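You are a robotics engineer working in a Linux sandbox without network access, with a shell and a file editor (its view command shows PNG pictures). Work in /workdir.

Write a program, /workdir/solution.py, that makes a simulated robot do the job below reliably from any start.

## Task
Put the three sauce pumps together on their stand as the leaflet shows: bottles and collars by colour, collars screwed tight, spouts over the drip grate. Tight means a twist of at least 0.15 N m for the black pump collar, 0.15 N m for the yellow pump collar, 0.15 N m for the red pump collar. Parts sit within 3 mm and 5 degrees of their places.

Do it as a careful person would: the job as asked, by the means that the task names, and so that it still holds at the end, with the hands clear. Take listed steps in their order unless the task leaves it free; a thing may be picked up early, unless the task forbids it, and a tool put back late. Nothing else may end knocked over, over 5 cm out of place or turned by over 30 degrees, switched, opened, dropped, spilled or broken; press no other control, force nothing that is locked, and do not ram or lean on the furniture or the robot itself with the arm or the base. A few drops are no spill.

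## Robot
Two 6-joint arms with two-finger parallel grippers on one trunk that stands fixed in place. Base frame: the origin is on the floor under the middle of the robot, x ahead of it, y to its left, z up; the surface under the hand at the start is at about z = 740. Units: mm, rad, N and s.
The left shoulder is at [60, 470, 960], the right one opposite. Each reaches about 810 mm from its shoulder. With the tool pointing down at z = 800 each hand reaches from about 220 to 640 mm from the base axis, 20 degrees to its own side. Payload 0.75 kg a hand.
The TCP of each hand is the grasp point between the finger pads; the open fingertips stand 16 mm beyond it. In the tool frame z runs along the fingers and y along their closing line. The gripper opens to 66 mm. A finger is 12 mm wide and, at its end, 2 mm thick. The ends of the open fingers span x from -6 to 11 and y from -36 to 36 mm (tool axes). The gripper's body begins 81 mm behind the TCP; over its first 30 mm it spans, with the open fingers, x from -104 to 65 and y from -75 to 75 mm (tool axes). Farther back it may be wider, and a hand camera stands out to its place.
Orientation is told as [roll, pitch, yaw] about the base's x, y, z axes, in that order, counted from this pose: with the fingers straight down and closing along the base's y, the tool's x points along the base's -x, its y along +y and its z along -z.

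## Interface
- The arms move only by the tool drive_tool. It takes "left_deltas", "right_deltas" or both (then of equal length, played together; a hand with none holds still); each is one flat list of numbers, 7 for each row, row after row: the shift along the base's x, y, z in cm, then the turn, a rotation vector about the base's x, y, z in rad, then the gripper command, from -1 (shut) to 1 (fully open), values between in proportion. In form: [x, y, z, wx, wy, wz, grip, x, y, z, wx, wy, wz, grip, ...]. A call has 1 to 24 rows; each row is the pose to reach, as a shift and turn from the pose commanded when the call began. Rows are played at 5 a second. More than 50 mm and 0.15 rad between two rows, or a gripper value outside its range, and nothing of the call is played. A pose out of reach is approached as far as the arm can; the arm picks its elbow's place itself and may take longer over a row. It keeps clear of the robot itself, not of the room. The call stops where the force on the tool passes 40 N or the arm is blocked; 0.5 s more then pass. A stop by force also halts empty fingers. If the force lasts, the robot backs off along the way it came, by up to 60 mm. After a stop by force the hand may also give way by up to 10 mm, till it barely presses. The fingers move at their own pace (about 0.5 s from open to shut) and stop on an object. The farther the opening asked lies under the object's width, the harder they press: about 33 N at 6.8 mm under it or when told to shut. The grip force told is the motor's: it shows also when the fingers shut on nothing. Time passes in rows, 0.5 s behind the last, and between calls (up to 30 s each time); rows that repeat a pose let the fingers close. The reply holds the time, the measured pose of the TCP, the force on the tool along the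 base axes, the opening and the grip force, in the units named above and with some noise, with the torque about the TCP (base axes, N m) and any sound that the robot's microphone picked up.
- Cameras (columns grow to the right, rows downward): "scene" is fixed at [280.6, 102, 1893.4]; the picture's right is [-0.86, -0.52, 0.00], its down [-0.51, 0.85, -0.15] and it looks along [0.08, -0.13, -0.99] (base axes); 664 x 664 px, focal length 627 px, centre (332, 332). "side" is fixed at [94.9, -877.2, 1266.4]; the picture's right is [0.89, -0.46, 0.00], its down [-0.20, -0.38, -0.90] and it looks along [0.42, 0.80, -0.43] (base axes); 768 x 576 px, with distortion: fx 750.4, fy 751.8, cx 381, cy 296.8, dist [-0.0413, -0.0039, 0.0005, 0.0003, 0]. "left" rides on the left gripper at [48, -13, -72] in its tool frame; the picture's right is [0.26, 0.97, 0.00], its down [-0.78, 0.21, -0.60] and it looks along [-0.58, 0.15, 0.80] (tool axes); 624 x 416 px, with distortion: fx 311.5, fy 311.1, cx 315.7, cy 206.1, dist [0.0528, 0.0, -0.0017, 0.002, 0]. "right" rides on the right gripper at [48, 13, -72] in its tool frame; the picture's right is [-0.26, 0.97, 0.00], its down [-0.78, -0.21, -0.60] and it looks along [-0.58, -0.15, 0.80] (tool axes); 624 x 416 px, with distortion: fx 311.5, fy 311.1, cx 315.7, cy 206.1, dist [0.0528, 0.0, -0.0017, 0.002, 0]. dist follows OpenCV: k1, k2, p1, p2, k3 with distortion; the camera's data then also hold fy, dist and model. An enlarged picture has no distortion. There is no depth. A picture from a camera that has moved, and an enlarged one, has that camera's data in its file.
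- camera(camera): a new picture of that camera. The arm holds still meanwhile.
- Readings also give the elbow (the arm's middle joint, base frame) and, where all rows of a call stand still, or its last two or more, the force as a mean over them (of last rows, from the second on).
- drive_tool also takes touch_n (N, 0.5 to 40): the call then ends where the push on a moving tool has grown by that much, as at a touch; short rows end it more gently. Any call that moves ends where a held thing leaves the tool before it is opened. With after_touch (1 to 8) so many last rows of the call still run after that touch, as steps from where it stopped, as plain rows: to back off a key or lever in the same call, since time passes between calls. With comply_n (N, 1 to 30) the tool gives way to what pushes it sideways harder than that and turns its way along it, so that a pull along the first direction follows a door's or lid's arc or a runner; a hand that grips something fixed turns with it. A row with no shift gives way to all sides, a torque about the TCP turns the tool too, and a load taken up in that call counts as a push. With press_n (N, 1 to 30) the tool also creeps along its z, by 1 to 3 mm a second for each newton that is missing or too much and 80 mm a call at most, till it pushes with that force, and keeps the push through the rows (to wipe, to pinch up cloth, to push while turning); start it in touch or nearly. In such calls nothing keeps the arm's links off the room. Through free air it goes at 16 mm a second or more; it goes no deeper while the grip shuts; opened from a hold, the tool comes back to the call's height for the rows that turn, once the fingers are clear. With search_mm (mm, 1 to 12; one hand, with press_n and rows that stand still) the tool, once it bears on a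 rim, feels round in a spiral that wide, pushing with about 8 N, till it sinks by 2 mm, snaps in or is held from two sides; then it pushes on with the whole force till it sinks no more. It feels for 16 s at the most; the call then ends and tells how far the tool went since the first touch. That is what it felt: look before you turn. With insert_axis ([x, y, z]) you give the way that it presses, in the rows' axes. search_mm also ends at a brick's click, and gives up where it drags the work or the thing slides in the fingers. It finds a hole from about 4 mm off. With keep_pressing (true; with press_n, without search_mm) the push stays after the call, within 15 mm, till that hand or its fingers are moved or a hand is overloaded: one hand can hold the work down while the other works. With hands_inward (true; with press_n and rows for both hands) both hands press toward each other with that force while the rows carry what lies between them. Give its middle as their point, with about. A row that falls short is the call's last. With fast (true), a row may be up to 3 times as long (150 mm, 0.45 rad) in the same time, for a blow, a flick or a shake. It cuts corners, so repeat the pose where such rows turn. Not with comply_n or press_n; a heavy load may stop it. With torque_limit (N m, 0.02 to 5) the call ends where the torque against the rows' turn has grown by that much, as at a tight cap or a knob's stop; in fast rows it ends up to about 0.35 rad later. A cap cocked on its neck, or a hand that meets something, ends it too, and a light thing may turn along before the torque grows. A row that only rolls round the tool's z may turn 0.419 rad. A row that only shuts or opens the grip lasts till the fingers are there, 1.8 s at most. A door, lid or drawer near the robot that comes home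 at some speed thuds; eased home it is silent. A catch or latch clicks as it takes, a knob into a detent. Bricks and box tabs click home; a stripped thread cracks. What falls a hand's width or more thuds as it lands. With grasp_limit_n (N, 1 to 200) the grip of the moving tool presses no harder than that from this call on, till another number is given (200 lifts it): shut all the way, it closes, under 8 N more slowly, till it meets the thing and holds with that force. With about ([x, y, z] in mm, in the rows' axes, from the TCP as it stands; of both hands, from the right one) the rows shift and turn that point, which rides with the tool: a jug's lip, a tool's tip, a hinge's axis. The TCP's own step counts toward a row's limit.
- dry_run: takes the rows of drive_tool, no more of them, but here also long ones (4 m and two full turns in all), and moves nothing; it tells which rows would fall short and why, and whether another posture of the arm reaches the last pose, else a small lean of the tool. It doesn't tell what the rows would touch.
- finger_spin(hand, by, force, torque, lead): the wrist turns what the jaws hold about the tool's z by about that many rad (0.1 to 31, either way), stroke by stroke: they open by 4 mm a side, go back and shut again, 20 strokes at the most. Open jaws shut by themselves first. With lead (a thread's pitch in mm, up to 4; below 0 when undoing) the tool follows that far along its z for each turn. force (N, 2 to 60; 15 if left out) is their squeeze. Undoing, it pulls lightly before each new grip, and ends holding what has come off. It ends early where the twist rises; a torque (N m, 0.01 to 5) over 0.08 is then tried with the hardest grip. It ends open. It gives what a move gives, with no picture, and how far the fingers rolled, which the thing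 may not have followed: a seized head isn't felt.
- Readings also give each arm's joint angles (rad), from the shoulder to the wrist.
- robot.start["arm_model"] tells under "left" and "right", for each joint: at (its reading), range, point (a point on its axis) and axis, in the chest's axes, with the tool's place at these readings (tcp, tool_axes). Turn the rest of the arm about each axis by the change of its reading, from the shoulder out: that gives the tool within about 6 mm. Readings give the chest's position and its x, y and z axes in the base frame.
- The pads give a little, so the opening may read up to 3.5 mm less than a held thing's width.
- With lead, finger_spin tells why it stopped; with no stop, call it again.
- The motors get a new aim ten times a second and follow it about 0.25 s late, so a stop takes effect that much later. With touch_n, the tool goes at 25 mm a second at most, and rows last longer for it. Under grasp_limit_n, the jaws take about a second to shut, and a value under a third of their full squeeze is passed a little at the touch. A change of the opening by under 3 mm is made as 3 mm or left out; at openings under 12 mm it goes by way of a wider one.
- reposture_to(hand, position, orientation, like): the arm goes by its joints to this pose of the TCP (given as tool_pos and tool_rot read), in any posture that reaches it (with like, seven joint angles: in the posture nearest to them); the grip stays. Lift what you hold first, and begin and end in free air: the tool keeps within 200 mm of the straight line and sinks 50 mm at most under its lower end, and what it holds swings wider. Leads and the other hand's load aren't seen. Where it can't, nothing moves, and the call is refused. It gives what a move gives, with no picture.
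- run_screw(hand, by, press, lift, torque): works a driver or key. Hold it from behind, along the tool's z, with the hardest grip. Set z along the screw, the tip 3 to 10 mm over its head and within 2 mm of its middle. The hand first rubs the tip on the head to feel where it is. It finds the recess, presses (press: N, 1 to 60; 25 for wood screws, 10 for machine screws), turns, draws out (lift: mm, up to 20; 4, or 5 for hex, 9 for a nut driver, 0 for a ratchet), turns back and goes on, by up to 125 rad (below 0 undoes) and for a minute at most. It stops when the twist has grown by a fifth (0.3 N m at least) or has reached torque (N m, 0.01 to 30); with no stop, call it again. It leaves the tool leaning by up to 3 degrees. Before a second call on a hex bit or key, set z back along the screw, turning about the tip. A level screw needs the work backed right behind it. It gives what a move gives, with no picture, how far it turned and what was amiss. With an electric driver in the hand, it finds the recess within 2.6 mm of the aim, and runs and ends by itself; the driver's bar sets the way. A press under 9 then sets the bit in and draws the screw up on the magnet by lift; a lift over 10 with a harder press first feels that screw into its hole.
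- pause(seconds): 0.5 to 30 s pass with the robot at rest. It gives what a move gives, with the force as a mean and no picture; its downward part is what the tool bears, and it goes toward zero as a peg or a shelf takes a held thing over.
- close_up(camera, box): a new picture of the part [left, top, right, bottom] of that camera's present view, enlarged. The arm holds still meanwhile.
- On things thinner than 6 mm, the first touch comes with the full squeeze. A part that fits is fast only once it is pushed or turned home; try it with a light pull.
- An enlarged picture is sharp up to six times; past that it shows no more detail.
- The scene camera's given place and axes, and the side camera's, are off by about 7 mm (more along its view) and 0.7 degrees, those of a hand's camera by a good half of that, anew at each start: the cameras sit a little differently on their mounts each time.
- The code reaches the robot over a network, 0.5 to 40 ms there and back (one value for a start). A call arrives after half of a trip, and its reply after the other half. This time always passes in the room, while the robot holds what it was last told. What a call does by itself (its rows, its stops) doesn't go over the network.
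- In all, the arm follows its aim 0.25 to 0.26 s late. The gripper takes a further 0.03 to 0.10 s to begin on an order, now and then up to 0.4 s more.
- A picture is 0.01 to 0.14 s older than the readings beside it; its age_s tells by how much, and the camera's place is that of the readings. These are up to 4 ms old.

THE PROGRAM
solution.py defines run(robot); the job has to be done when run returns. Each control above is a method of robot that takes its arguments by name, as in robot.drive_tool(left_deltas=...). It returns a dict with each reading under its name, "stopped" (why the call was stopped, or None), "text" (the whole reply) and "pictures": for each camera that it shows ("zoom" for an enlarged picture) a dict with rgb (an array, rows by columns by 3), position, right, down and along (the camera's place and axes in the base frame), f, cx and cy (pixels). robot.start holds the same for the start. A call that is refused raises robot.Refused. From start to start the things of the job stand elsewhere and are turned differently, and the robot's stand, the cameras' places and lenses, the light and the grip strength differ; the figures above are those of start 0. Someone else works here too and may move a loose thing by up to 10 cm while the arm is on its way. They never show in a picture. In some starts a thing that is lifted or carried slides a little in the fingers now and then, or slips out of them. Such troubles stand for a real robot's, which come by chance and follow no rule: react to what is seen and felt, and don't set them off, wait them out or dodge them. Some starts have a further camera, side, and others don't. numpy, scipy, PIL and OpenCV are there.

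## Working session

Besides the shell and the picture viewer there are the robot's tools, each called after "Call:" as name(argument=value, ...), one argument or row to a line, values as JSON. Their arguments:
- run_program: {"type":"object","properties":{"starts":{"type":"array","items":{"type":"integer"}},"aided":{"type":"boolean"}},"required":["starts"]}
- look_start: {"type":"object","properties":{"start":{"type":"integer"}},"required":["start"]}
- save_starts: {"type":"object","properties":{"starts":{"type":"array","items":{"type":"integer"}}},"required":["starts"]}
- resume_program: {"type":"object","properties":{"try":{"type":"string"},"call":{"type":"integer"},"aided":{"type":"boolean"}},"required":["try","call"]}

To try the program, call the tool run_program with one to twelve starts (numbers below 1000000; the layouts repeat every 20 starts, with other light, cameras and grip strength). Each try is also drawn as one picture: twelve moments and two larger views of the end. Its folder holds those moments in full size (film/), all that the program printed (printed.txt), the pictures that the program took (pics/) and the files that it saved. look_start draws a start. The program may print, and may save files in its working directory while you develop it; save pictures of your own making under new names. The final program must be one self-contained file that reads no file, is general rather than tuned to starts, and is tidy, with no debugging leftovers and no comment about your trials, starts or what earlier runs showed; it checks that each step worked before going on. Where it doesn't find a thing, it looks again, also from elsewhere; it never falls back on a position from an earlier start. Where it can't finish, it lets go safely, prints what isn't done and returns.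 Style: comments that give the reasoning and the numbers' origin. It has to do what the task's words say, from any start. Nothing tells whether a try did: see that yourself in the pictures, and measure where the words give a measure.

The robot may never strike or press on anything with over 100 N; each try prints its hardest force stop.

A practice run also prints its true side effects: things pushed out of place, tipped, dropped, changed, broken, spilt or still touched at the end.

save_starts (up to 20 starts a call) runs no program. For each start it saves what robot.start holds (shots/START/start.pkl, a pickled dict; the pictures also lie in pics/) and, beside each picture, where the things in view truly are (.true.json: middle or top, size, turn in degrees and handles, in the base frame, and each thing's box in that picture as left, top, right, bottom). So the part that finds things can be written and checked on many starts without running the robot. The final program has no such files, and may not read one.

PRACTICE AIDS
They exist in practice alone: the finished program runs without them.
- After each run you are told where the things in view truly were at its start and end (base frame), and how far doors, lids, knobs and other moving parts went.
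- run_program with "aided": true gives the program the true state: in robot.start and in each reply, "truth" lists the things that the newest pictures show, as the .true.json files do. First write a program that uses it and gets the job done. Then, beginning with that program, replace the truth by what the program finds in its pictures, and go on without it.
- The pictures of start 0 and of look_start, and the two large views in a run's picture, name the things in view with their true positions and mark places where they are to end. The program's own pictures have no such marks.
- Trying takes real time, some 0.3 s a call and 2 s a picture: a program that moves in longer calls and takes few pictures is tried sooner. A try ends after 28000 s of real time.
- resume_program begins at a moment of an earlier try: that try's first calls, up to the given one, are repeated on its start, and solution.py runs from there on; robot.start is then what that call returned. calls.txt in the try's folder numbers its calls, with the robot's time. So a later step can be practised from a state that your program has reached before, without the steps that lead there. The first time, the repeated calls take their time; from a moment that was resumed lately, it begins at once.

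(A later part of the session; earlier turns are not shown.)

```bash
cd /workdir; cat src/f_world.py src/g_planning.py
```

```text
# ---------------------------------------------------------------------------
# What lies where, as the scene camera shows it
# ---------------------------------------------------------------------------

# Rectangles of the table (lowest and highest x, y). A thing is first sought on the side on which
# it is laid out, or near where it was last seen, and then everywhere.
EVERYWHERE = np.array([[220.0, -600.0], [860.0, 640.0]])
MIDDLE, LEFT, RIGHT = np.array([[[340, -140], [640, 200]], [[270, 60], [830, 580]], [[240, -520], [800, 40]]], float)
FLOOR = Shape([block((-200, 1), (-900, 900), (-1, 0))])  # what shows beyond the table's front edge


class Thing:
    def __init__(self, kind, tint, zone):
        self.kind, self.shape, self.zone = kind, kind.shape, zone
        self.colour = tint if kind in (BOTTLE, COLLAR) else None  # the pump that it is made for
        self.tint = "dull" if (kind, tint) == (COLLAR, "black") else tint
        self.name = f"{tint} {kind.name}" if self.colour else kind.name
        self.T = None       # its pose; None while it is not found
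        self.guesses = []   # other poses that the picture would allow
        self.score = 0.0    # how well the scene camera's picture fits; 0 if the pose is not from there
        self.pump = None    # the colour of the pump that it is part of
        self.fitted = False
        self.done = False   # a fitted collar is yet to be screwed down, and a head to be turned
        self.turned = 0.0   # by how much it has been screwed

    @property
    def middle(self):
        return apply(self.T, self.shape.middle)

    def lose(self):
        """It is to be sought anew, first within the 10 cm or so that it may have been moved."""
        self.zone = np.clip(self.middle[:2] + [[-130], [130]], *EVERYWHERE)
        self.T, self.fitted, self.done = None, False, False

    def loose_at(self, T):
        self.T, self.guesses, self.score, self.fitted, self.done = T, [T], 0.0, False, False


def levelled(kind, T):
    """A lying round thing's turn about its own axis is chosen so that its x is level."""
    level = np.cross(Z, T[:3, 2])
    return T if kind.symmetry or norm(level) < 0.3 else pose(T[:3, 3], frame(T[:3, 2], level))


def upright(shape, T):
    """A pose that is nearly upright, made so; None for any other."""
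    return stepped(shape, T, np.r_[0, 0, 0, np.cross(T[:3, 2], Z)]) if T[2, 2] > 0.97 else None


class World:
    def __init__(self, scene, leaflet):
        self.scene = scene
        self.leaflet, self.stand = Thing(LEAFLET, "any", None), Thing(STAND, "any", MIDDLE)
        self.rack, self.board = Thing(RACK, "wood", RIGHT), Thing(BOARD, "wood", LEFT)
        self.leaflet.T = leaflet
        self.parts = [Thing(GUTTER, "black", LEFT), Thing(GRATE, "grey", LEFT),
                      *[Thing(kind, colour, LEFT) for kind in (BOTTLE, COLLAR) for colour in POCKETS],
                      *[Thing(kind, tint, RIGHT) for kind, tint in ((BARREL, "grey"), (HEAD, "any"), (SPRING, "any")) for _ in POCKETS]]
        self.things = [self.leaflet, self.stand, self.rack, self.board, *self.parts]
        self.view = None   # the table as the last survey showed it
        self.front = None  # a pose on the table's front edge, with x onto the table
        self.doubted = []  # kinds and places at which a close look has not found them

    def shapes(self, *but):
        return [(thing.shape, thing.T) for thing in self.things if thing.T is not None and thing not in but]

    def fitted(self, kind, pump=None):
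        return next((part for part in self.parts if part.fitted and part.kind is kind and part.pump == pump), None)

    def seat(self, kind, pump):
        return self.stand.T @ pose([*POCKETS.get(pump, (0, GUTTER_Y)), kind.seat])

    def doubts(self, kind, point):
        return sum(each is kind and norm((place - point)[:2]) < 12 for each, place in self.doubted)

    def in_sight(self, point):
        return self.scene.whole.inside(self.scene.whole.pixels(point), 45)

    def in_rack(self, T):
        """Whether a thing stands in one of the rack's holes, which go down to its board."""
        if self.rack.T is None or abs(T[2, 2]) < 0.98:
            return False
        holes = apply(self.rack.T, [(x, y, 0) for x, *_ in _rails for y in (-85, 0, 85)])
        return norm((holes - T[:3, 3])[:, :2], axis=1).min() < 9

    def rested(self, thing, T, eye):
        """One picture does not tell the height: T slid along the line of sight to the lowest
        place where the thing is clear of the table and of what is fixed on it."""
        ray = apply(T, thing.shape.middle) - eye
        ray = ray / ray[2]
        T = shifted(T, ray * (TABLE - lowest(thing.shape, T)))
        if thing not in self.parts:
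            return T
        if thing.kind in (BARREL, HEAD, SPRING) and self.in_rack(T):
            return shifted(T, ray * 8)
        fixed = self.shapes(self.leaflet, *[part for part in self.parts if not part.fitted])
        for lift in range(0, 170, 2):
            if clearance([(thing.shape, shifted(T, ray * lift))], fixed, 0) > -1.2:
                return shifted(T, ray * lift)
        return T

    def judged(self, view, thing, T):
        """How well a pose explains the picture's edges and colours; 0.35 and more is good."""
        part = view.around(apply(T, thing.shape.middle), thing.shape.radius + 8)
        off_colour = 1 - part.tinted(thing.tint, part.pixels(apply(T, thing.shape.core))).mean()
        return part.evidence(thing.shape, T, self.shapes(thing)) - 0.4 * off_colour

    def refined(self, view, thing, T):
        tilt = 0.001 if thing not in self.parts else 0.02 if thing.shape.radius > 100 else 0.18
        spread = freedom([2.5, 2.5, 0.01], [tilt, tilt, min(4 / thing.shape.radius, 0.6)])
        return self.rested(thing, fit(thing.shape, self.rested(thing, T, view.eye), [view], spread, self.shapes(thing)), view.eye)

    def find_front(self, view):
        """The table's front edge: the straight line before the boards with the clearest step in colour."""
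        boards = np.array([thing.T[:3, 3] for thing in (self.board, self.rack)])
        turn = heading(boards[0] - boards[1]) - np.pi / 2
        lines = [pose(boards.mean(0) - rz(turn + a) @ X * out, rz(turn + a)) for a in np.arange(-0.15, 0.15, 0.005) for out in range(170, 260, 2)]
        sides = block((-2.5, 2.5), np.arange(-440, 440, 20), [0]).reshape(2, -1, 3)
        u, v = np.clip(view.pixels([apply(T, sides) for T in lines]), 0, view.size - 1).astype(int).T
        colours = np.log(view.rgb[v, u] + 25.0)
        self.front = lines[norm(colours[:, 0] - colours[:, 1], axis=-1).mean(0).argmax()]

    def account(self, views):
        """Tell the views which edges belong to what has been found, or to the floor."""
        for view in views:
            view.known = self.shapes(self.leaflet, *self.parts)
            view.covered = self.shapes(self.stand, self.rack, self.board) + [(FLOOR, self.front)] * (self.front is not None) + view.blockers

    def spots(self, view, thing, zone, rests):
        """The likeliest places in a rectangle, best first."""
        counts = np.ceil((zone[1] - zone[0]) / (300 if thing.shape.radius > 60 else 200)).astype(int)
        cell, found = (zone[1] - zone[0]) / counts, []
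        for index in np.ndindex(*counts):
            found += spot(view, thing.kind, thing.tint, rests, zone[0] + cell * np.add(index, 0.5), cell.max() / 2, 6)
        return [T for _, T in sorted(found, key=lambda f: -f[0])]

    def fresh(self, view, thing, poses):
        """Those of the poses that are not on a thing found, a place doubted twice, or one just given."""
        places = []
        for T in poses:
            middle, core = apply(T, thing.shape.middle), apply(T, thing.shape.core)
            if self.doubts(thing.kind, middle) < 2 and all(norm((middle - place)[:2]) > 12 for place in places):
                beneath = view.on_plane(view.pixels(core), Z * (TABLE - 20))
                if hidden(beneath, view.eye, view.covered).mean() < 0.3:
                    places.append(middle)
                    yield T

    def find(self, views, things, zone, rests, enough):
        """Give these like things the best places in the zone, one after the other."""
        fine, rough = views[0], views[int(things[0].shape.radius > 60)]
        self.account(views)
        spots = self.spots(rough, things[0], zone, rests)
        for thing in things:
            kind = thing.kind
            guesses = [self.refined(fine, thing, T) for T in itertools.islice(self.fresh(fine, thing, spots), 3)]
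            scores = [self.judged(fine, thing, T) for T in guesses]
            if max(scores, default=0) < 0.6 * enough:
                return
            guesses, scores = [guesses[np.argmax(scores)]], [max(scores)]
            if thing in self.parts:
                # The place is sure sooner than the way it lies, so the other ways are tried there.
                ways = spot(rough, kind, thing.tint, [*kind.rests, *kind.odd_rests * int(scores[0] < 0.55)],
                            apply(guesses[0], kind.shape.middle)[:2], min(0.6 * kind.shape.radius + 4, 36), 1)
                guesses += [self.refined(fine, thing, T) for _, T in sorted(ways, key=lambda f: -f[0])[:5]]
                scores += [self.judged(fine, thing, T) for T in guesses[1:]]
            if max(scores) < enough:
                return
            thing.score, thing.guesses = max(scores), [guesses[k] for k in np.argsort(scores)[::-1] if scores[k] > 0.6 * max(scores)]
            thing.T = levelled(kind, thing.guesses[0])
            if self.front is None and self.board.T is not None and self.rack.T is not None:
                self.find_front(views[1])
            self.account(views)

    def seek(self, views, things):
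        for everywhere, odd, enough in ((False, False, 0.3), (False, True, 0.25), (True, False, 0.3), (True, True, 0.2)):
            for _, group in itertools.groupby(things, lambda thing: (thing.kind, thing.tint)):
                lost = [thing for thing in group if thing.T is None]
                if lost:
                    zones, kind = np.vstack([thing.zone for thing in lost]), lost[0].kind
                    self.find(views, lost, EVERYWHERE if everywhere else np.array([zones.min(0), zones.max(0)]),
                              [*kind.rests, *kind.odd_rests * odd], enough if kind.odd_rests else 0.2)

    def low_middle(self, thing):
        """A wrong way of lying makes the scene camera put a thing too high; this is halfway down from there."""
        eye = self.scene.whole.eye
        return thing.middle - (eye - thing.middle) / (eye - thing.middle)[2] * (lowest(thing.shape, thing.T) - TABLE) / 2

    def identify(self, thing, pictures, others):
        """How well, and in which pose, a loose thing fits close pictures from different sides. Besides
        the scene camera's guesses, all its ways of lying are tried in each picture. Lying flat on
        its support is the favoured explanation; any other must explain a seventh more."""
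        kind, shape, fits = thing.kind, thing.shape, []
        starts = [(T, self.scene.whole.eye) for T in thing.guesses]
        for picture in pictures:
            place = picture.on_plane(picture.pixels(self.low_middle(thing)), Z * (TABLE + shape.half.min() + 5))[:2]
            view = from_above([picture], place - shape.radius - 80, place + shape.radius + 80, 2.0 if shape.radius < 60 else 1.0)
            ways = sorted(spot(view, kind, "any", [*kind.rests, *kind.odd_rests], place, 20 + min(shape.radius / 2, 20), 1), key=lambda way: -way[0])
            starts += [(self.rested(thing, T, picture.eye), picture.eye) for _, T in ways[:5]]
        for guess, eye in starts:
            # A guess is least sure along the line of sight that it comes from.
            loose = looseness(kind, guess, 0, 4 if shape.radius > 100 else 6, 0.3)
            loose[:3, :3] = frame(apply(guess, shape.middle) - eye, X) * [3.5, 3.5, 6]
            flat = freedom([3.5, 3.5, 1.5], [0.003, 0.003, min(5 / shape.radius, 0.3)])
            for spread, favour in [(loose, 0.87), (flat, 1.0)][:1 + (np.abs(guess[2, :3]).max() > 0.999)]:
                score, T = matched(kind, guess, pictures, spread, others)
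                fits.append((favour * score, T, spread, favour))
        # The best few are fitted once more, with the edges that show in their new poses.
        for _, guess, spread, favour in sorted(fits, key=lambda f: -f[0])[:4]:
            score, T = matched(kind, guess, pictures, spread * 0.6, others)
            fits.append((favour * score, T, spread, favour))
        note("  identify", np.sort([f[0] for f in fits])[::-1][:8])
        return max(fits, key=lambda f: f[0])[:2]

    def tie(self, thing, T):
        """The shift that puts a pose, as a hand's camera found it, where the scene camera last showed
        the thing, and at rest; and how well it fits there."""
        spread = freedom([3, 3, 0.01], 0.001)
        there = self.rested(thing, fit(thing.shape, T, [self.view], spread, self.shapes(thing)), self.view.eye)
        return apply(there, thing.shape.middle) - apply(T, thing.shape.middle), self.judged(self.view, thing, there)

    def survey(self, pictures, but=()):
        """Check that each thing is where it was, and seek those that are not."""
        views = [from_above(pictures, EVERYWHERE[0] - 30, EVERYWHERE[1] + 30, scale) for scale in (2.0, 1.0)]
        self.view, stand = views[0], self.stand
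        loose = [thing for thing in (self.rack, self.board, *self.parts) if not thing.fitted and thing not in but]
        for thing in loose:
            if thing.T is not None and thing.score and self.judged(views[0], thing, thing.guesses[0]) < 0.7 * thing.score:
                thing.lose()
        if stand.T is None or self.judged(views[0], stand, self.refined(views[0], stand, stand.T)) < 0.25:
            self.seek_stand(views)
        self.seek(views, loose)

    def seek_stand(self, views):
        """What is fitted goes along with it."""
        before, riders = self.stand.T, {part: part.T for part in self.parts if part.fitted}
        for thing in (self.stand, *riders):
            thing.T = None
        self.seek(views, [self.stand])
        found = self.stand.T is not None
        self.stand.T = self.stand.T if found else before
        for part, T in riders.items():
            part.T = self.stand.T @ inverse(before) @ T
        if not found:
            raise Trouble("the stand is not in sight")


# ---------------------------------------------------------------------------
# Choosing grasps, viewpoints and ways that keep clear of everything
# ---------------------------------------------------------------------------

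APPROACH = 45.0  # the straight way in to a grasp and out of it


@dataclasses.dataclass
class Plan:
    arm: Arm
    thing: Thing
    grasp: np.ndarray   # the tool's pose in the thing's frame
    width: float
    opening: float      # on the way in
    target: np.ndarray  # the thing's pose at the end
    cost: float


def effort(arm, tools, *nearby):
    """What tool poses cost: strain, tilt, and a closing line that is not level. It is infinite
    where the hand would be on the table, or the arm could not go on to the nearby poses."""
    q = posture(arm.base, tools)
    cost = strain(q) + 0.5 * np.arccos(np.clip(-tools[..., 2, 2], -1, 1)) ** 2 + 3 * np.abs(tools[..., 2, 1])
    good = lowest(PALM, tools) > TABLE + 10
    for others in nearby:
        p = posture(arm.base, others)
        good &= workable(p) & (np.abs(p - q).max(-1) < 0.9)
    return np.where(good, cost, np.inf)


class Planner:
    def __init__(self, world, arms):
        self.world, self.arms = world, arms

    def other(self, arm):
        return next(a for a in self.arms.values() if a is not arm)

    def obstacles(self, *but):
        return [*self.world.shapes(*but), (TRUNK, np.eye(4))]

    def hand_fits(self, arm, tool, opening, obstacles, margin=1.0):
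        """The fingers may come as near as margin; the rest of the arm, which nothing watches, 8 mm."""
        forearm = links(arm.base, posture(arm.base, tool))[0]
        return (clearance(fingers(tool, opening), obstacles, margin) >= margin
                and clearance([(PALM, tool), (ARM_TUBE, forearm)], obstacles, 8) >= 8)

    def opening_for(self, arm, thing, T, tool, width):
        """The widest opening at which the hand gets in to this grasp; None if there is none, or
        if the closing fingers would meet something else first."""
        around, own = self.obstacles(thing), [(thing.shape, T)]
        if thing.kind is STAND:  # its pockets are no part of its shape
            own = []
        if not self.hand_fits(arm, tool, width, around):
            return None
        for spare in (10, 7, 4.5):
            opening = min(width + 2 * spare, OPEN)
            if all(self.hand_fits(arm, backed(tool, back), opening, around + own) for back in (0, 12, 28, APPROACH)):
                return opening
        return None

    def room_at(self, arm, thing, target, grasp, width):
        """Whether the hand can set the thing down there, open and draw back."""
        around, tool = self.obstacles(thing), target @ grasp
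        return (self.hand_fits(arm, tool, min(width + 8, OPEN), around)
                and all(self.hand_fits(arm, T, min(width + 8, OPEN), around)
                        for T in (backed(tool, 20), backed(tool, APPROACH), shifted(tool, Z * APPROACH))))

    def pick_costs(self, arm, kind, T):
        tools = T @ kind.grasps[0]
        return effort(arm, tools, backed(tools, APPROACH), shifted(tools, Z * APPROACH)) + kind.grasps[2]

    def place_costs(self, arm, grasps, targets, lift):
        tools = targets @ grasps[:, None]
        return effort(arm, tools, backed(tools, APPROACH), shifted(tools, Z * lift))

    def plan(self, thing, targets, lift=APPROACH, extra=0.0, start=None, arms=None):
        """The cheapest way to take a thing and bring it to one of these poses from lift above;
        extra is a cost for each of them. None if there is no way."""
        kind, start = thing.kind, thing.T if start is None else start
        grasps, widths, _ = kind.grasps
        options = []
        for arm in arms or self.arms.values():
            picks = self.pick_costs(arm, kind, start)
            chosen = np.argsort(picks)[:min(np.isfinite(picks).sum(), 500)]
            costs = picks[chosen, None] + self.place_costs(arm, grasps[chosen], targets, lift) + extra
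            options += [(costs[i, k], arm, chosen[i], k) for i in range(len(chosen))
                        for k in np.argsort(costs[i])[:8] if costs[i, k] < np.inf]
        openings, best, checks = {}, None, 0
        for cost, arm, g, k in sorted(options, key=lambda option: option[0]):
            if (best and cost > best.cost) or checks > 700:
                break
            if (arm, g) not in openings:
                openings[arm, g] = self.opening_for(arm, thing, start, start @ grasps[g], widths[g])
                checks += 1
            if (opening := openings[arm, g]) is None:
                continue
            cost += 0.12 * (min(widths[g] + 20, OPEN) - opening)
            if not best or cost < best.cost:
                checks += 1
                if self.room_at(arm, thing, targets[k], grasps[g], widths[g]):
                    best = Plan(arm, thing, grasps[g], widths[g], opening, targets[k], cost)
        return best

    def free_places(self, thing, keep_out=()):
        """Places on the bare table with room to set a thing down and take it up again, nearest first."""
        room = Shape([lathe((0, thing.shape.radius + 25), (30, thing.shape.radius + 25))])
        obstacles = [*self.world.shapes(thing), *keep_out]
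        places = [self.world.front @ pose([x + thing.shape.radius, y, 0]) for x in range(45, 420, 35) for y in range(-665, 700, 35)]
        places.sort(key=lambda T: norm(T[:3, 3] - thing.middle))
        return (T[:2, 3] for T in places if np.all((T[:2, 3] > EVERYWHERE[0] + 50) & (T[:2, 3] < EVERYWHERE[1] - 50))
                and self.world.in_sight(T[:3, 3]) and clearance([(room, T)], obstacles, 0, 0) >= 0)

    def stops(self, thing, rests, keep_out=()):
        """Poses in which a thing can be left on the table."""
        places = []
        for place in self.free_places(thing, keep_out):
            if all(norm(place - taken) > 100 for taken in places):
                places.append(place)
        if not places:
            raise Trouble(f"there is no room to set the {thing.name} down")
        return np.array([shifted(levelled(thing.kind, T), Z * 2) for place in places[:10] for up in rests
                         for T in resting(thing.kind, up, place, rad(30), True)])

    def best_target(self, arm, targets, lift, extra=0.0):
        """Which of these poses the hand best brings its load to as it is held; None if it can to none."""
        costs = self.place_costs(arm, arm.grasp[None], targets, lift)[0] + extra
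        return next((targets[k] for k in np.argsort(costs) if costs[k] < np.inf
                     and self.room_at(arm, arm.load, targets[k], arm.grasp, arm.width)), None)

    def plan_by_table(self, thing, targets, lift, keep_out=()):
        """A way to set a thing down on the table so that it can then be brought to one of the
        targets. Where there is none, or there are no targets, it is set down to be easy to take."""
        kind = thing.kind
        stops = self.stops(thing, kind.rests[:kind.flat], keep_out)
        picks = {arm: np.array([self.pick_costs(arm, kind, T) for T in stops]) for arm in self.arms.values()}
        farness = norm(stops[:, :3, 3] - thing.middle, axis=1) / 1000
        if targets is not None:
            extra = farness + np.min([(costs + self.place_costs(arm, kind.grasps[0], targets, lift).min(1)).min(1)
                                      for arm, costs in picks.items()], 0)
            for _ in range(6):
                plan = self.plan(thing, stops, extra=extra)
                if plan is None:
                    break
                if self.plan(thing, targets, lift, start=shifted(plan.target, Z * -2)):
                    return plan
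                extra[np.abs(stops - plan.target).sum((1, 2)).argmin()] = np.inf
        # A thing that is upside down is best laid on its side, from where it can be stood up.
        return self.plan(thing, stops, extra=farness + np.min([costs.min(1) for costs in picks.values()], 0) - stops[:, 2, 2])

    def viewpoint(self, arm, marks, distance, slant, across=None, but=None):
        """A posture from which the hand's camera sees most of these points, from about this distance
        and angle from the vertical, and if it can, at right angles to the direction across."""
        point, beside = marks.mean(0), self.other(arm).body() * (across is not None)
        loads = [a.load for a in self.arms.values()]
        obstacles, screens = self.obstacles(*loads), self.world.shapes(*loads, but) + beside[:4]
        options = list(itertools.product((1, 1.25, 1.6, 2.1), np.arange(0.1, 1.4, 0.16), np.arange(0, 6.2, 0.26), (-0.7, 0, 0.7)))
        sights = np.array([rz(bearing) @ ry(-lean) @ -Z for _, lean, bearing, _ in options])
        # The point is put 0.3 rad above the picture's middle, clear of the fingers.
        tools = np.array([pose(point - sight * distance * far, frame(sight, np.cross(sight, Z)) @ rz(roll) @ rx(-0.3))
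                          for sight, (far, _, _, roll) in zip(sights, options)]) @ inverse(arm.mount)
        q = posture(arm.base, tools)
        far, lean = np.transpose(options)[:2]
        costs = strain(q) + 1.5 * far + 1.5 * np.abs(lean - slant) + 0.25 * np.abs(q - arm.q).max(1)
        if across is not None:
            costs += 2.5 * (sights @ across) ** 2
        best = None, np.inf
        for k in np.argsort(np.nan_to_num(costs, nan=np.inf))[:700]:
            if not costs[k] < best[1]:
                break
            cost = costs[k] + 5 * hidden(marks, (tools[k] @ arm.mount)[:3, 3], screens).mean()
            if cost < best[1] and clearance(arm.body(q[k]), obstacles, 25) >= 25 and clearance(arm.body(q[k]), beside, 60) >= 60:
                best = q[k], cost
        return best

    def route(self, arm, q, obstacles):
        """Corners of a clear way to a posture: straight if it can be, else lifted by the shoulder,
        else folded in between. It keeps 20 mm from everything, or failing that, as much as it can."""
        ends, tight = [arm.q, q], []
        margins = [clearance(arm.body(end), obstacles, 20) for end in ends]
        for rank, (level, fold) in enumerate([*itertools.product((0, 800, 860, 920, 980), [0]), *itertools.product((0, 860, 980), (0.5, 1))]):
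            lows = [min(lowest(shape, T) for shape, T in arm.body(end)[1:]) for end in ends]
            first, last = (end - np.eye(6)[1] * min(max(level - low, 0) / norm(forward(0, end)[:2, 3]), 0.8) for end, low in zip(ends, lows))
            corners = [first, *[end + fold * (parked(arm.hand) - end) * [0, 1, 1, 0, 0, 0] for end in (first, last) if fold], last, q]
            path = along([arm.q, *corners])
            way = np.cumsum(norm(np.diff([forward(0, p)[:3, 3] for p in path], axis=0, prepend=[forward(0, arm.q)[:3, 3]]), axis=1))
            # Near its ends the way cannot be wider than they are.
            needed = np.minimum(20, np.minimum(margins[0] + 0.2 * way, margins[1] + 0.2 * (way[-1] - way)) - 2)
            gaps = np.array([clearance(arm.body(p), obstacles, least) for p, least in zip(path, needed)])
            if np.all(gaps >= needed):
                return corners
            if gaps.min() > min(*margins, 8) - 4:
                tight.append(((needed - gaps).sum() + rank, corners))
        return min(tight, key=lambda option: option[0])[1] if tight else None

    def travel(self, arm, q):
        """Go to a posture, after parking the other arm if it is in the way."""
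        other = self.other(arm)
        corners = self.route(arm, q, self.obstacles(arm.load))
        if corners is None:
            raise Trouble(f"no clear way for the {arm.hand} arm")
        if any(clearance(arm.body(p), other.body(), 35, 0) < 35 for p in along([arm.q, *corners])):
            if other.load:
                corners = self.route(arm, q, self.obstacles(arm.load, other.load) + other.body())
            else:
                self.park(other)
        if corners is None:
            raise Trouble(f"no way for the {arm.hand} arm past the other")
        arm.make_sure()
        arm.follow(corners)

    def park(self, *arms):
        """Where no way is clear by the model, the arm is lifted first."""
        moves = {}
        for arm in arms:
            if np.abs(arm.q - parked(arm.hand)).max() > 0.1:
                corners = self.route(arm, parked(arm.hand), self.obstacles(arm.load) + self.other(arm).body())
                moves[arm] = corners or [arm.q - np.eye(6)[1] * 0.4, parked(arm.hand)]
        if moves:
            follow_together(moves)


def along(corners):
    """Joint vectors between these corners, so close that no part of the hand moves more than 25 mm."""
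    reach = np.array([650, 650, 500, 220, 220, 120])
    return [q for a, b in zip(corners, corners[1:]) for q in np.linspace(a, b, 2 + int(norm((b - a) * reach) / 25))[1:]]
```

```bash
cd /workdir; cat src/h_handling.py
```

```text
# ---------------------------------------------------------------------------
# Finding, taking and setting down loose things
# ---------------------------------------------------------------------------

def note(*words):
    pass


def show(name, pictures, shapes):
    pass


def checkpoint(job, name, **extra):
    pass


SPIN_REACH = 580.0  # from the shoulder's axis; the kinematics give 595 mm for a hand straight over a neck


def untwisted(kind, T, like):
    """A round thing's pose, with the turn about its axis taken from another."""
    return T if kind.symmetry else pose(T[:3, 3], frame(T[:3, 2], like[:3, 0]))


class Handler:
    def __init__(self, robot):
        self.robot = robot
        self.arms = {hand: Arm(robot, hand) for hand in SIDE}
        self.scene = SceneCamera(robot)
        self.world = self.planner = None

    def prepare(self):
        follow_together({arm: [parked(hand)] for hand, arm in self.arms.items()})
        calibration = Calibration(self.scene, self.arms)
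        calibration.run()
        self.world = World(self.scene, calibration.leaflet())
        self.planner = Planner(self.world, self.arms)
        follow_together({arm: [parked(hand)] for hand, arm in self.arms.items()})

    def take_stock(self):
        """Find everything. The leaflet leaves the hands' heights open by a few mm; the stand's block settles them."""
        self.survey()
        for arm in self.arms.values():
            self.look_at(self.world.stand, [arm])
            arm.base_at_stand = arm.base

    def survey(self):
        self.planner.park(*self.arms.values())
        self.world.survey(self.scene.tiles(*EVERYWHERE), [arm.load for arm in self.arms.values()])
        note("survey", " ".join(f"{t.name}:{'-' if t.T is None else round(float(t.score), 2)}" for t in self.world.things[1:] if not t.fitted))

    def look_around(self, thing):
        """Seek a thing that the scene camera does not show with the hands' cameras, field by field."""
        world, kind = self.world, thing.kind
        fields = [np.array([x, y, TABLE]) for x in (320, 520, 720) for y in range(-500, 600, 200)]
        for field in sorted(fields, key=lambda field: norm(field[:2] - thing.zone.mean(0))):
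            arm = self.arms["left" if field[1] > 0 else "right"]
            q, _ = self.planner.viewpoint(arm, field + block((-70, 70), (-70, 70), [10]), 280, 0.3)
            if q is not None:
                self.planner.travel(arm, q)
                views = [from_above([picture], field[:2] - 230, field[:2] + 230, scale) for picture in [arm.picture(field, 140)] for scale in (2.0, 1.0)]
                world.find(views, [thing], field[:2] + [[-110], [110]], [*kind.rests, *kind.odd_rests], 0.33)
                note("look around", field, thing.T is not None and (thing.middle, thing.score))
                if thing.T is not None:
                    thing.score = 0.0
                    return
        world.doubted.clear()
        raise Trouble(f"no {thing.name} is in sight")

    def examine(self, arm, thing, guesses, earlier=()):
        """Fit a loose thing to a picture of the hand's camera, together with earlier ones."""
        world, kind, shape = self.world, thing.kind, thing.kind.landmark
        picture = arm.picture(thing.middle, shape.radius + 18)
        others = world.shapes(thing) + self.planner.other(arm).body()
        shift, fits = 2.0 if earlier else 4.0, []
        # One view tells tilt and height poorly, so standing flat on its support is the
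        # favoured explanation; a tilted pose must explain a sixth more of the edges.
        flats = [world.rested(thing, T, self.scene.whole.eye) for guess in guesses if (T := upright(shape, guess)) is not None]
        starts = [(T, 1.0, 0.003, 1.0) for T in flats[:1]] + [(T, 2.0, min(5 / shape.radius, 0.16), 0.85) for T in guesses * (kind is not STAND)]
        for guess, height, tilt, favour in starts:
            spread = freedom([shift, shift, height * (3 if kind is STAND else 1)], [tilt, tilt, min(4 / shape.radius, 0.16)])
            T = fit(shape, guess, [picture], spread, others)
            fits.append((favour * picture.evidence(shape, T, others), T, spread))
        score, T, spread = max(fits, key=lambda f: f[0])
        note("examine", thing.name, len(flats[:1]), np.array([f[0] for f in fits]), gap(thing.T, T) * [1, 1, 1, 57, 57, 57])
        show("examine", [picture], [(shape, T)])
        if score < 0.22:
            world.doubted.append((kind, thing.middle))
            if kind is not STAND:
                thing.lose()
            raise Trouble(f"the {thing.name} is not where it was seen")
        if earlier:
            T = polish(shape, T, [picture, *earlier], spread, others, doubt=0.8)
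            note("  both", gap(thing.T, T) * [1, 1, 1, 57, 57, 57])
        # The hand's frame is tied to the scene camera's here, so that what lies around is
        # where the hand expects it: the thing is put on that camera's line of sight, and at rest.
        there = world.rested(thing, shifted(T, thing.middle - apply(T, thing.shape.middle)), self.scene.whole.eye)
        off = (there - T)[:3, 3] * [1, 1, 1 if kind is STAND else 0.4]
        if thing.score and norm(arm.base + off - SHOULDER[arm.hand]) < 9:
            arm.base, T = arm.base + off, shifted(T, off)
            picture.move(pose(off))
        note("  base", arm.base - SHOULDER[arm.hand])
        thing.T, thing.guesses = levelled(kind, T), [T]
        return picture

    def look_at(self, thing, arms):
        shape = thing.kind.landmark
        marks = apply(thing.T, shape.core[:12])
        slant = (0.6, 0.2, 0.9)[self.world.doubts(thing.kind, thing.middle) % 3]
        views = [(*self.planner.viewpoint(arm, marks, 130 + shape.radius, slant, but=thing), arm) for arm in arms]
        q, _, arm = min(views, key=lambda view: view[1])
        if q is None:
            raise Trouble(f"no hand can get a close look at the {thing.name}")
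        self.planner.travel(arm, q)
        return self.examine(arm, thing, thing.guesses)

    def take(self, plan, picture):
        arm, thing, planner = plan.arm, plan.thing, self.planner
        tool = thing.T @ plan.grasp
        note("take", thing.name, arm.hand, "cost", round(plan.cost, 2), "tool", tool[:3, 3], tool[:3, 2], "grasp", plan.grasp[:3, 3], plan.opening)
        arm.opening = plan.opening
        planner.travel(arm, posture(arm.base, backed(tool, APPROACH)))
        before = thing.T
        self.examine(arm, thing, [before], [picture] * (picture.hand == arm.hand))
        if angle(before[:3, 2], thing.T[:3, 2]) > 0.2:
            raise Trouble(f"the {thing.name} lies otherwise than it seemed")
        thing.T = untwisted(thing.kind, thing.T, before)
        tool = thing.T @ plan.grasp
        arm.straight(backed(tool, 14), pace=0.4)
        arm.close_in(tool, TIP, tool[:3, 2], stride=3)
        note("  miss", gap(arm.tool, tool))
        arm.grip(0)
        note("  width", arm.width, "of", plan.width)
        thing.score = 0.0
        if not plan.width - 4.5 < arm.width < plan.width + 2.5:
            raise Trouble(f"the fingers shut to {arm.width} mm on the {thing.name}, not to {plan.width}")
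        # Closing has drawn the thing into the middle between the fingers.
        aside = (inverse(arm.tool) @ tool)[1, 3]
        arm.load, arm.grasp = thing, inverse(thing.T) @ arm.tool @ pose(Y * aside)

    def lift(self, arm):
        """Straight up, till what the hand holds is clear of what it lay in."""
        around = self.world.shapes(arm.load)
        height = next((h for h in APPROACH + 10 * np.arange(10)
                       if clearance([(arm.load.shape, shifted(arm.carried, Z * h))], around, 6) >= 6), APPROACH)
        if path := arm.line(shifted(arm.tool, Z * height)):
            arm.follow(path, pace=0.4)
        else:
            arm.rise(height)

    def let_go(self, arm, sweep=False):
        """Open where the arm rests, so that it does not spring on, and draw back. In a sweep the
        thing, loose between the fingers, is pushed to both sides, and drops off a rim that it rests on."""
        thing, lead = arm.load, arm.lead
        if norm(lead[:2]) > 5 or lead[2] < -5:
            arm.nudge(np.r_[-lead[:2], max(-lead[2] - 2, 0), 0, 0, 0], rows=2)
        thing.loose_at(arm.carried)
        arm.load = None
        arm.grip(min(arm.width + (6 if sweep else 10), OPEN), grasp_limit_n=200)
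        if sweep:
            across = unit(arm.tool[:3, 1] * [1, 1, 0])
            arm.nudge(np.zeros(6), then=[across * s for s in (3, 6, 6, 3, 0, -3, -6, -6, -3, 0, 1)])
        self.draw_back(arm)

    def draw_back(self, arm):
        if path := arm.line(backed(arm.tool, APPROACH)) or arm.line(backed(arm.tool, 20)):
            arm.follow(path, pace=0.4)

    def set_down(self, arm, target):
        """It may roll or tip over once it is let go, so it is found anew."""
        part = arm.load
        self.planner.travel(arm, posture(arm.base, shifted(target, Z * APPROACH) @ arm.grasp))
        arm.straight(shifted(target, Z * 10) @ arm.grasp, pace=0.4)
        arm.close_in(shifted(target, Z * -4) @ arm.grasp, stride=3, touch=6)
        self.let_go(arm)
        part.lose()
        self.survey()

    def put_aside(self, arm):
        """Set the load down on the table: flat if the hand can, else as it is held."""
        part = arm.load
        part.T = arm.carried
        for rests in part.kind.rests[:part.kind.flat], [part.T[2, :3]]:
            stops = self.planner.stops(part, rests)
            target = self.planner.best_target(arm, stops, APPROACH, norm(stops[:, :3, 3] - part.middle, axis=1) / 1000)
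            if target is not None:
                return self.set_down(arm, target)
        raise Trouble(f"the {part.name} cannot be set down as it is held")

    def regrasp(self, part, targets, lift, keep_out=(), picture=None):
        picture = picture or self.look_at(part, self.arms.values())
        plan = self.planner.plan_by_table(part, targets, lift, keep_out)
        if plan is None:
            raise Trouble(f"no hand can take the {part.name} as it lies")
        self.take(plan, picture)
        self.lift(plan.arm)
        self.set_down(plan.arm, plan.target)

    # -- the stand -----------------------------------------------------------

    def reach_to_necks(self, T):
        necks = apply(T, [(*at, 0) for at in POCKETS.values()])
        return np.min([norm((necks - arm.base)[:, :2], axis=1) for arm in self.arms.values()], 0).max()

    def corridor(self, T):
        start = self.world.stand.T
        return [(STAND.shape, nudged(start, gap(start, T) * share)) for share in np.linspace(0.2, 1, 5)]

    def stand_place(self):
        """Where to draw the stand, and the parts that lie in its way. Each neck must come under a
        hand that points straight down, for only so can a collar be spun. The nearer, the less
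        turned and the easier to reach, the better."""
        world, places, options = self.world, [], []
        for dx, dy, turn in itertools.product(np.arange(0, -200, -10), np.arange(-90, 91, 10), (0, -0.1, 0.1, -0.2, 0.2)):
            T = nudged(world.stand.T, [dx, dy, 0, 0, 0, turn])
            reach, overhang = self.reach_to_necks(T), -apply(inverse(world.front) @ T, STAND.shape.corners)[:, 0].min()
            if reach < SPIN_REACH - 8 and overhang < 10:
                places.append((np.hypot(dx, dy) / 100 + 3 * abs(turn) + max(reach - 555, 0) / 25, T))
        for cost, T in sorted(places, key=lambda place: place[0]):
            if len(options) < 60 and clearance([(STAND.shape, shifted(T, Z))], world.shapes(world.stand, *world.parts), 8, 0) >= 8:
                blockers = [part for part in world.parts if part.T is not None and not part.fitted
                            and clearance([(part.shape, part.T)], self.corridor(T), 12, 0) < 12]
                options.append((cost + 1.5 * len(blockers), T, blockers))
        if not options:
            raise Trouble("there is no room for the stand within the hands' reach")
        return min(options, key=lambda option: option[0])[1:]

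    def place_stand(self):
        """The stand is too heavy to lift, but slides when it is drawn by a wall between its pockets."""
        world, stand = self.world, self.world.stand
        if self.reach_to_necks(stand.T) < SPIN_REACH:
            return
        T, blockers = self.stand_place()
        note("stand to", T[:3, 3], gap(stand.T, T), self.reach_to_necks(T), [b.name for b in blockers])
        for part in blockers:
            if part.T is not None:
                self.regrasp(part, None, 0, self.corridor(T))
        plan = self.planner.plan(stand, T[None])
        if plan is None:
            raise Trouble("no hand can draw the stand nearer")
        picture = self.look_at(stand, [plan.arm])
        self.take(plan, picture)
        arm = plan.arm
        goal = pose([*T[:2, 3], arm.carried[2, 3]], T[:3, :3]) @ arm.grasp
        arm.straight(goal, pace=0.3)
        for _ in range(3):  # the soft arm stays behind its command by what it takes to draw the stand
            if norm(gap(arm.tool, goal)[:2]) > 4:
                arm.nudge(gap(arm.tool, goal) * [1, 1, 0, 0, 0, 0.5], rows=3)
        note("  drawn", gap(arm.tool, goal))
        self.let_go(arm)
        stand.lose()
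        self.survey()
        note("stand at", stand.T[:3, 3], heading(stand.T[:3, 0]), self.reach_to_necks(stand.T))
        if self.reach_to_necks(stand.T) > SPIN_REACH:
            raise Trouble("the stand has not come near enough")
```

```bash
cd /workdir; cat src/i_fitting.py
```

```text
# ---------------------------------------------------------------------------
# Fitting the parts. The clearances are about half a millimetre, so the held
# part and its opening are seen together by both hands' cameras, from two sides.
# ---------------------------------------------------------------------------

def seated(kind, T, seat):
    """Whether a pose is the seat, as far as pictures tell. Whatever rests on a rim instead stands
    4 mm higher or more. A collar need only lie on its neck, to be screwed down."""
    foot = kind.shape.corners[kind.shape.corners[:, 2] < 3]
    rise = (apply(T, foot) - apply(seat, foot))[:, 2].max()
    aside = norm((apply(T, Z * kind.mouth) - apply(seat, Z * kind.mouth))[:2])
    note("  seated", round(rise, 1), round(aside, 1))
    return aside < 4.5 and -5 < rise < (THREAD + 11 if kind is COLLAR else 3 if kind in (GUTTER, GRATE) else 4)


class Fitter(Handler):
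    def hosts(self, kind, pump):
        """What a part goes into; the first is the easier to see."""
        world = self.world
        below = {GUTTER: [], GRATE: [GUTTER], BOTTLE: [], BARREL: [BOTTLE], SPRING: [BOTTLE, BARREL],
                 COLLAR: [BOTTLE], HEAD: [BOTTLE, COLLAR]}[kind]
        return [world.stand] * (BOTTLE not in below) + [world.fitted(k, pump) for k in below]

    def targets(self, kind, pump):
        """The highest poses in which the part may be let go."""
        poses = shifted(self.world.seat(kind, pump) @ kind.turns(free=kind is HEAD), Z * (kind.mouth - kind.entry))
        if kind is HEAD:
            heads = [(part.shape, part.T) for part in self.world.parts if part.fitted and part.kind is HEAD]
            poses = poses[[clearance([(kind.shape, shifted(T, Z * -10))], heads, 8) >= 8 for T in poses]]
        return poses

    def in_the_way(self, looker, *but):
        """All that may hide something from this hand's camera, except its own fingers."""
        loads = [arm.load for arm in self.arms.values()]
        held = [(arm.load.shape, arm.carried) for arm in self.arms.values() if arm.load and arm.load not in but]
        return self.world.shapes(*loads, *but) + held + self.planner.other(looker).body()[:4]

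    def registered(self, looker, hosts, mouth, point, half):
        """A picture, moved along with the arm that took it so that the hosts are where it shows
        them; None if it does not show them. The cameras point up to a degree off; that turn is
        kept for the next picture from nearly the same posture."""
        picture = looker.picture(point, half)
        q, R = looker.aim
        moved = min(np.abs(looker.q - q).max() / 0.3, 1) ** 0.5
        picture.move(turn_about(mouth, R if moved < 1 else np.eye(3)))
        for host in hosts:
            shape, others, first = host.kind.landmark, self.in_the_way(looker, host), host is hosts[0]
            if first:
                T = fit(shape, host.T, [picture], freedom(0.5 + 2.5 * moved, 0.002 + 0.01 * moved), others)
            else:
                T = polish(shape, host.T, [picture], freedom([0.5, 0.5, 0.2], 0.0005), others, (1.0, 0.7, 0.5, 0.4))
            score, M = picture.agreement(shape, T, others), host.T @ inverse(T)
            note("  register", looker.hand, host.name, round(score, 2), apply(M, mouth) - mouth, rotvec(M[:3, :3]) * 57)
            if first and score < 0.25:
                show("unregistered", [picture], [(shape, T)])
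                return None
            if score >= 0.25:
                picture.move(M)
                looker.base = looker.base + apply(M, mouth) - mouth
        looker.base_at_stand = looker.base
        looker.aim = looker.q, picture.T[:3, :3] @ (looker.tool @ looker.mount)[:3, :3].T
        return picture

    def locate(self, part, guess, lookers, hosts, mouth, point, half, shift, tilt):
        """The part's pose relative to its hosts, as the cameras show it, and how well it fits.
        lookers are arms, each with the posture to look from (None: as it stands)."""
        pictures = []
        for looker, q in sorted(lookers, key=lambda view: view[1] is not None and norm(view[0].q - view[1])):
            if q is not None and np.abs(looker.q - q).max() > 0.1:
                self.planner.travel(looker, q)
            if picture := self.registered(looker, hosts, mouth, point, half):
                pictures.append((looker, picture))
        if not pictures:
            raise Trouble(f"the {hosts[0].name} is not where it was")
        guess = guess()
        for looker, picture in pictures:
            # The gutter's shape is solid, and would hide the grate that lies in it.
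            picture.blockers += self.in_the_way(looker, part, *hosts[1:] * (part.kind is GRATE))
        pictures, shape = [picture for _, picture in pictures], part.kind.landmark
        T = untwisted(part.kind, fit(shape, guess, pictures, looseness(part.kind, guess, shift, tilt)), guess)
        scores = np.array([picture.agreement(shape, T) for picture in pictures])
        note("  locate", part.name, scores, gap(guess, T) * [1, 1, 1, 57, 57, 57])
        show("locate", pictures, [(shape, T)] + [(host.kind.landmark, host.T) for host in hosts])
        return T, scores.max()

    def sight(self, arm, lookers, hosts, seat, slack):
        """Find how the held part stands to the opening that it goes into. If it is not where
        it should be, it may have slid in the fingers, and is sought farther."""
        part = arm.load
        mouth, middle = seat[:3, 3] + Z * part.kind.mouth, apply(arm.carried, part.shape.middle)
        half = max(norm(middle - mouth) / 2 + part.shape.radius * 0.8 + 10, 45) * (1.5 if part.kind is BOTTLE else 1)
        fits = []
        for shift, tilt in (slack, 0.12), (4, 0.15), (7, 0.3):
            fits.append(self.locate(part, lambda: arm.carried, lookers, hosts, mouth, (mouth + middle) / 2, half,
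                                    shift, min(shift / part.shape.radius, tilt)))
            T, score = max(fits, key=lambda f: f[1])
            if score > 0.38:
                break
        if score < 0.25:
            raise Trouble(f"the {part.name} is not in the fingers as it was")
        arm.grasp = inverse(T) @ arm.tool
        note("sight", part.name, "to seat", gap(T, seat) * [1, 1, 1, 57, 57, 57])

    def lookers_for(self, arm, hosts, mouth, marks, distance):
        """Two views of these points, as near to a right angle as can be. The holding hand's own is
        one, if it shows the hosts; under a hand that lies level it does not."""
        observer = self.planner.other(arm)
        lookers, eye = [(arm, None)] * bool(self.registered(arm, hosts, mouth, mouth, 70)), (arm.tool @ arm.mount)[:3, 3]
        for _ in range(2 - len(lookers)):
            q, cost = self.planner.viewpoint(observer, marks, distance, 1.1, unit((mouth - eye) * [1, 1, 0]))
            note("observer", cost)
            if q is not None:
                lookers.append((observer, q))
                eye = (forward(observer.base, q) @ observer.mount)[:3, 3]
        return lookers

    def insert(self, arm, pump):
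        world, planner, part = self.world, self.planner, arm.load
        kind, hosts = part.kind, self.hosts(part.kind, pump)
        for each in self.arms.values():
            each.base = each.base_at_stand
        targets = self.targets(kind, pump)
        turns = np.array([angle(T[:3, 0], world.stand.T[:3, 0]) for T in targets])
        target = planner.best_target(arm, targets, kind.entry + 20, 0.2 * turns * (kind is HEAD))
        if target is None:
            raise Trouble(f"the {part.name} cannot be put in as it is held")
        if target[2, 2] < 0:  # a spring's ends are alike, so the lower one is called its foot
            flip = pose(2 * part.shape.middle, rx(np.pi))
            target, arm.grasp = target @ flip, flip @ arm.grasp
        seat = shifted(target, Z * (kind.entry - kind.mouth))
        over = shifted(seat, Z * kind.mouth)
        planner.travel(arm, posture(arm.base, shifted(over, Z * 20) @ arm.grasp))
        foot = part.shape.corners[part.shape.corners[:, 2] < 3][::3]
        marks = np.vstack([apply(shifted(over, Z * up), foot) for up in (2, 10)])
        lookers = self.lookers_for(arm, hosts, over[:3, 3], marks, 170 + part.shape.radius / 2)
        checkpoint(self, "above", arm=arm.hand, pump=pump, seat=seat, lookers=[(a.hand, q) for a, q in lookers], foot=foot)
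        self.put_in(arm, lookers, pump, seat, foot)

    def put_in(self, arm, lookers, pump, seat, foot):
        """Look, close in and go down; a part that lands on the rim is lifted, and it starts over."""
        world, planner, part = self.world, self.planner, arm.load
        kind, hosts = part.kind, self.hosts(part.kind, pump)
        over = shifted(seat, Z * kind.mouth)

        def lower(goal, **options):
            return arm.close_in(goal @ arm.grasp, apply(inverse(arm.grasp), foot.mean(0)), **options)

        for attempt in range(8):
            self.sight(arm, lookers, hosts, seat, 3 if attempt == 0 else 2)
            miss = gap(arm.carried, shifted(over, Z * 21))
            if norm(miss[:3]) > 5 or norm(miss[3:]) > 0.08:
                arm.straight(shifted(over, Z * 21) @ arm.grasp, pace=0.4)
            lower(shifted(over, Z * (16 if kind in (GUTTER, GRATE) else 12)), stride=4)
            self.sight(arm, lookers, hosts, seat, 1.2)
            if kind in (GUTTER, GRATE):
                self.hook_in(arm, seat, foot)
                break
            # It is let go as low as the fingers can come.
            height = next((h for h in np.arange((THREAD - 1.5) * (kind is COLLAR), kind.mouth - kind.entry) if planner.hand_fits(
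                arm, shifted(seat, Z * h) @ arm.grasp, min(arm.width + 8, OPEN), world.shapes(part))), kind.mouth - kind.entry)
            TRACE.clear()
            left = lower(shifted(seat, Z * height), stride=5 if kind is BARREL else 2, touch=kind.mouth - height + 2)
            note("  down", round(left, 1), [(*(t[:3] + Z * (height - kind.mouth)).round(1).tolist(), round(float(t[-1]))) for t in TRACE])
            # A collar goes over the barrel's flange easily, but mostly lands on the rim of the neck.
            # It is rubbed to and fro till it drops; the bottle's top gives by 3 mm of that.
            for turn in np.arange(6 * (kind is COLLAR)) * np.pi / 2:
                if left > 3:
                    across = rz(turn) @ unit(arm.tool[:3, 1] * [1, 1, 0])
                    arm.nudge(np.zeros(6), then=[across * s for s in (2, 4, 6, 6, 4, 2, 0, -2, -4, -6, -6, -4, -2, 0, 2, 4, 2, 0)])
                    left = lower(shifted(seat, Z * height), stride=1.5, touch=10)
                    note("  rub", round(left, 1), arm.pressing)
            if kind is COLLAR and left <= 3:
                break
            self.sight(arm, lookers, hosts, seat, 1.5)
            depth = kind.mouth - (apply(arm.carried, foot) - apply(seat, foot))[:, 2].mean()
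            note("  depth", round(depth, 1), "wanted", kind.mouth - height)
            if depth > kind.entry - 1.7:
                break
            arm.straight(shifted(arm.tool, Z * (22 + max(depth, 0))), pace=0.4)
        else:
            raise Trouble(f"the {part.name} does not go in")
        checkpoint(self, "in", arm=arm.hand, pump=pump, seat=seat, lookers=[(a.hand, q) for a, q in lookers], foot=foot)
        self.let_go(arm, sweep=kind in (GUTTER, GRATE, COLLAR))
        self.check(part, lookers, pump, seat)

    def hook_in(self, arm, seat, foot):
        """A long part's place is seen well across it but poorly along it. So the end that the
        camera sees goes in first, 4 mm short, and is slid against the end of the opening. A light
        grip lets the part swivel when that end lands, so that it does not bend the wrist aside."""
        kind = arm.load.kind
        ahead = -seat[:3, 0] * np.sign(seat[:3, 0] @ arm.tool[:3, 0])
        across = np.cross(Z, ahead)
        tilted = shifted(turn_about(seat[:3, 3], rotation(across * (kind.mouth + 1.5) / kind.shape.half[0])) @ seat, -4 * ahead)
        arm.close_in(shifted(tilted, Z * (2 * kind.mouth + 3)) @ arm.grasp, stride=1.5)
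        note("  hook", gap(arm.carried, tilted) * [1, 1, 1, 57, 57, 57])
        arm.grip(0, grasp_limit_n=5)
        arm.close_in(shifted(tilted, Z * kind.mouth) @ arm.grasp, stride=2, touch=kind.mouth)
        arm.nudge(np.r_[9 * ahead + across * (gap(arm.carried, seat)[:3] @ across), 0, 0, 0], rows=4)
        note("  slid", gap(arm.carried, seat) * [1, 1, 1, 57, 57, 57], arm.width)

    def check(self, part, lookers, pump, seat):
        """Look whether a part that has been let go is in its seat, or still up where it was."""
        kind, hosts, released = part.kind, self.hosts(part.kind, pump), part.T
        top = apply(seat, part.shape.middle) + Z * part.shape.half[2] * 0.6
        fits = []
        for guess in [shifted(seat, Z * THREAD * (kind is COLLAR))] * (kind is not SPRING) + [released]:
            fits.append(self.locate(part, lambda: guess, lookers, hosts, top, top, max(part.shape.radius + 10, 45),
                                    [1.5, 1.5, 4], 0.15 if kind is COLLAR else min(3 / part.shape.radius, 0.08)))
            T, score = max(fits, key=lambda f: f[1])
            if score > 0.38:
                break
        note("check", part.name, round(score, 2), gap(seat, T) * [1, 1, 1, 57, 57, 57])
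        if kind is SPRING and (score < 0.35 or T[2, 3] < seat[2, 3] + 15):  # it has sunk out of these cameras' sight
            T, score = seat, float(self.spring_shows(pump))
        if score < 0.25:
            part.lose()
            raise Trouble(f"the {part.name} has not stayed where it was put")
        part.loose_at(T)
        if not self.accept(part, pump, seat):
            raise Trouble(f"the {part.name} is not down in its place")

    def accept(self, part, pump, seat):
        """Book a part as fitted, if it is in its seat."""
        if seated(part.kind, part.T, seat):
            part.fitted, part.pump, part.done = True, pump, part.kind not in (COLLAR, HEAD)
            if part.done:
                part.T = min(seat @ part.kind.turns(), key=lambda T: norm(gap(T, part.T)[3:]))
        return part.fitted

    def spring_shows(self, pump):
        """Whether the scene camera sees coils in a barrel's bore, which is otherwise smooth."""
        self.planner.park(*self.arms.values())
        barrel = self.world.fitted(BARREL, pump)
        picture = self.scene.picture(apply(barrel.T, Z * 93), 30)
        flange = Shape([lathe((92.5, 13.5), (93, 13.5))], [ring(93, 6.65)])
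        T = fit(flange, barrel.T, [picture], freedom([3, 3, 0.1], 0.001))
        u, v = np.int_(picture.pixels(apply(T, lathe(*[(93, r) for r in np.arange(1, 5.3, 0.4)]))) + 0.5).T
        level = np.log(picture.rgb.mean(2) + 25)
        ridges = cv2.morphologyEx(cv2.GaussianBlur(level, (0, 0), 0.7), cv2.MORPH_TOPHAT, np.ones((7, 7)))[v, u]
        note("  coils", pump, np.percentile(ridges, [50, 75, 90]), (picture.edges[0][v, u] > 3).mean())
        return True

    def fetch(self, kind, pump):
        """Take the handiest part for this place; one that no hand can bring there as it lies is laid down otherwise."""
        world, planner = self.world, self.planner
        parts = [part for part in world.parts if part.kind is kind and not part.fitted and part.colour in (None, pump)]
        if all(part.T is None for part in parts):
            self.look_around(parts[0])
        parts, seat = [part for part in parts if part.T is not None], world.seat(kind, pump)
        # One that has stuck on its way in is in the way of any other.
        parts = [part for part in parts if norm((part.T - seat)[:2, 3]) < 20] or parts
        targets, lift = self.targets(kind, pump), kind.entry + 20
        plans = [planner.plan(part, targets, lift) for part in parts]
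        note("plans", [p and (p.arm.hand, round(float(p.cost), 2)) for p in plans])
        part, plan = min(zip(parts, plans), key=lambda pair: pair[1].cost if pair[1] else np.inf)
        picture = self.look_at(part, [plan.arm] if plan else self.arms.values())
        if norm((part.T - seat)[:2, 3]) < 20 and self.accept(part, pump, seat):
            return
        if plan := planner.plan(part, targets, lift):
            self.take(plan, picture)
            self.lift(plan.arm)
        else:
            self.regrasp(part, targets, lift, picture=picture)
```

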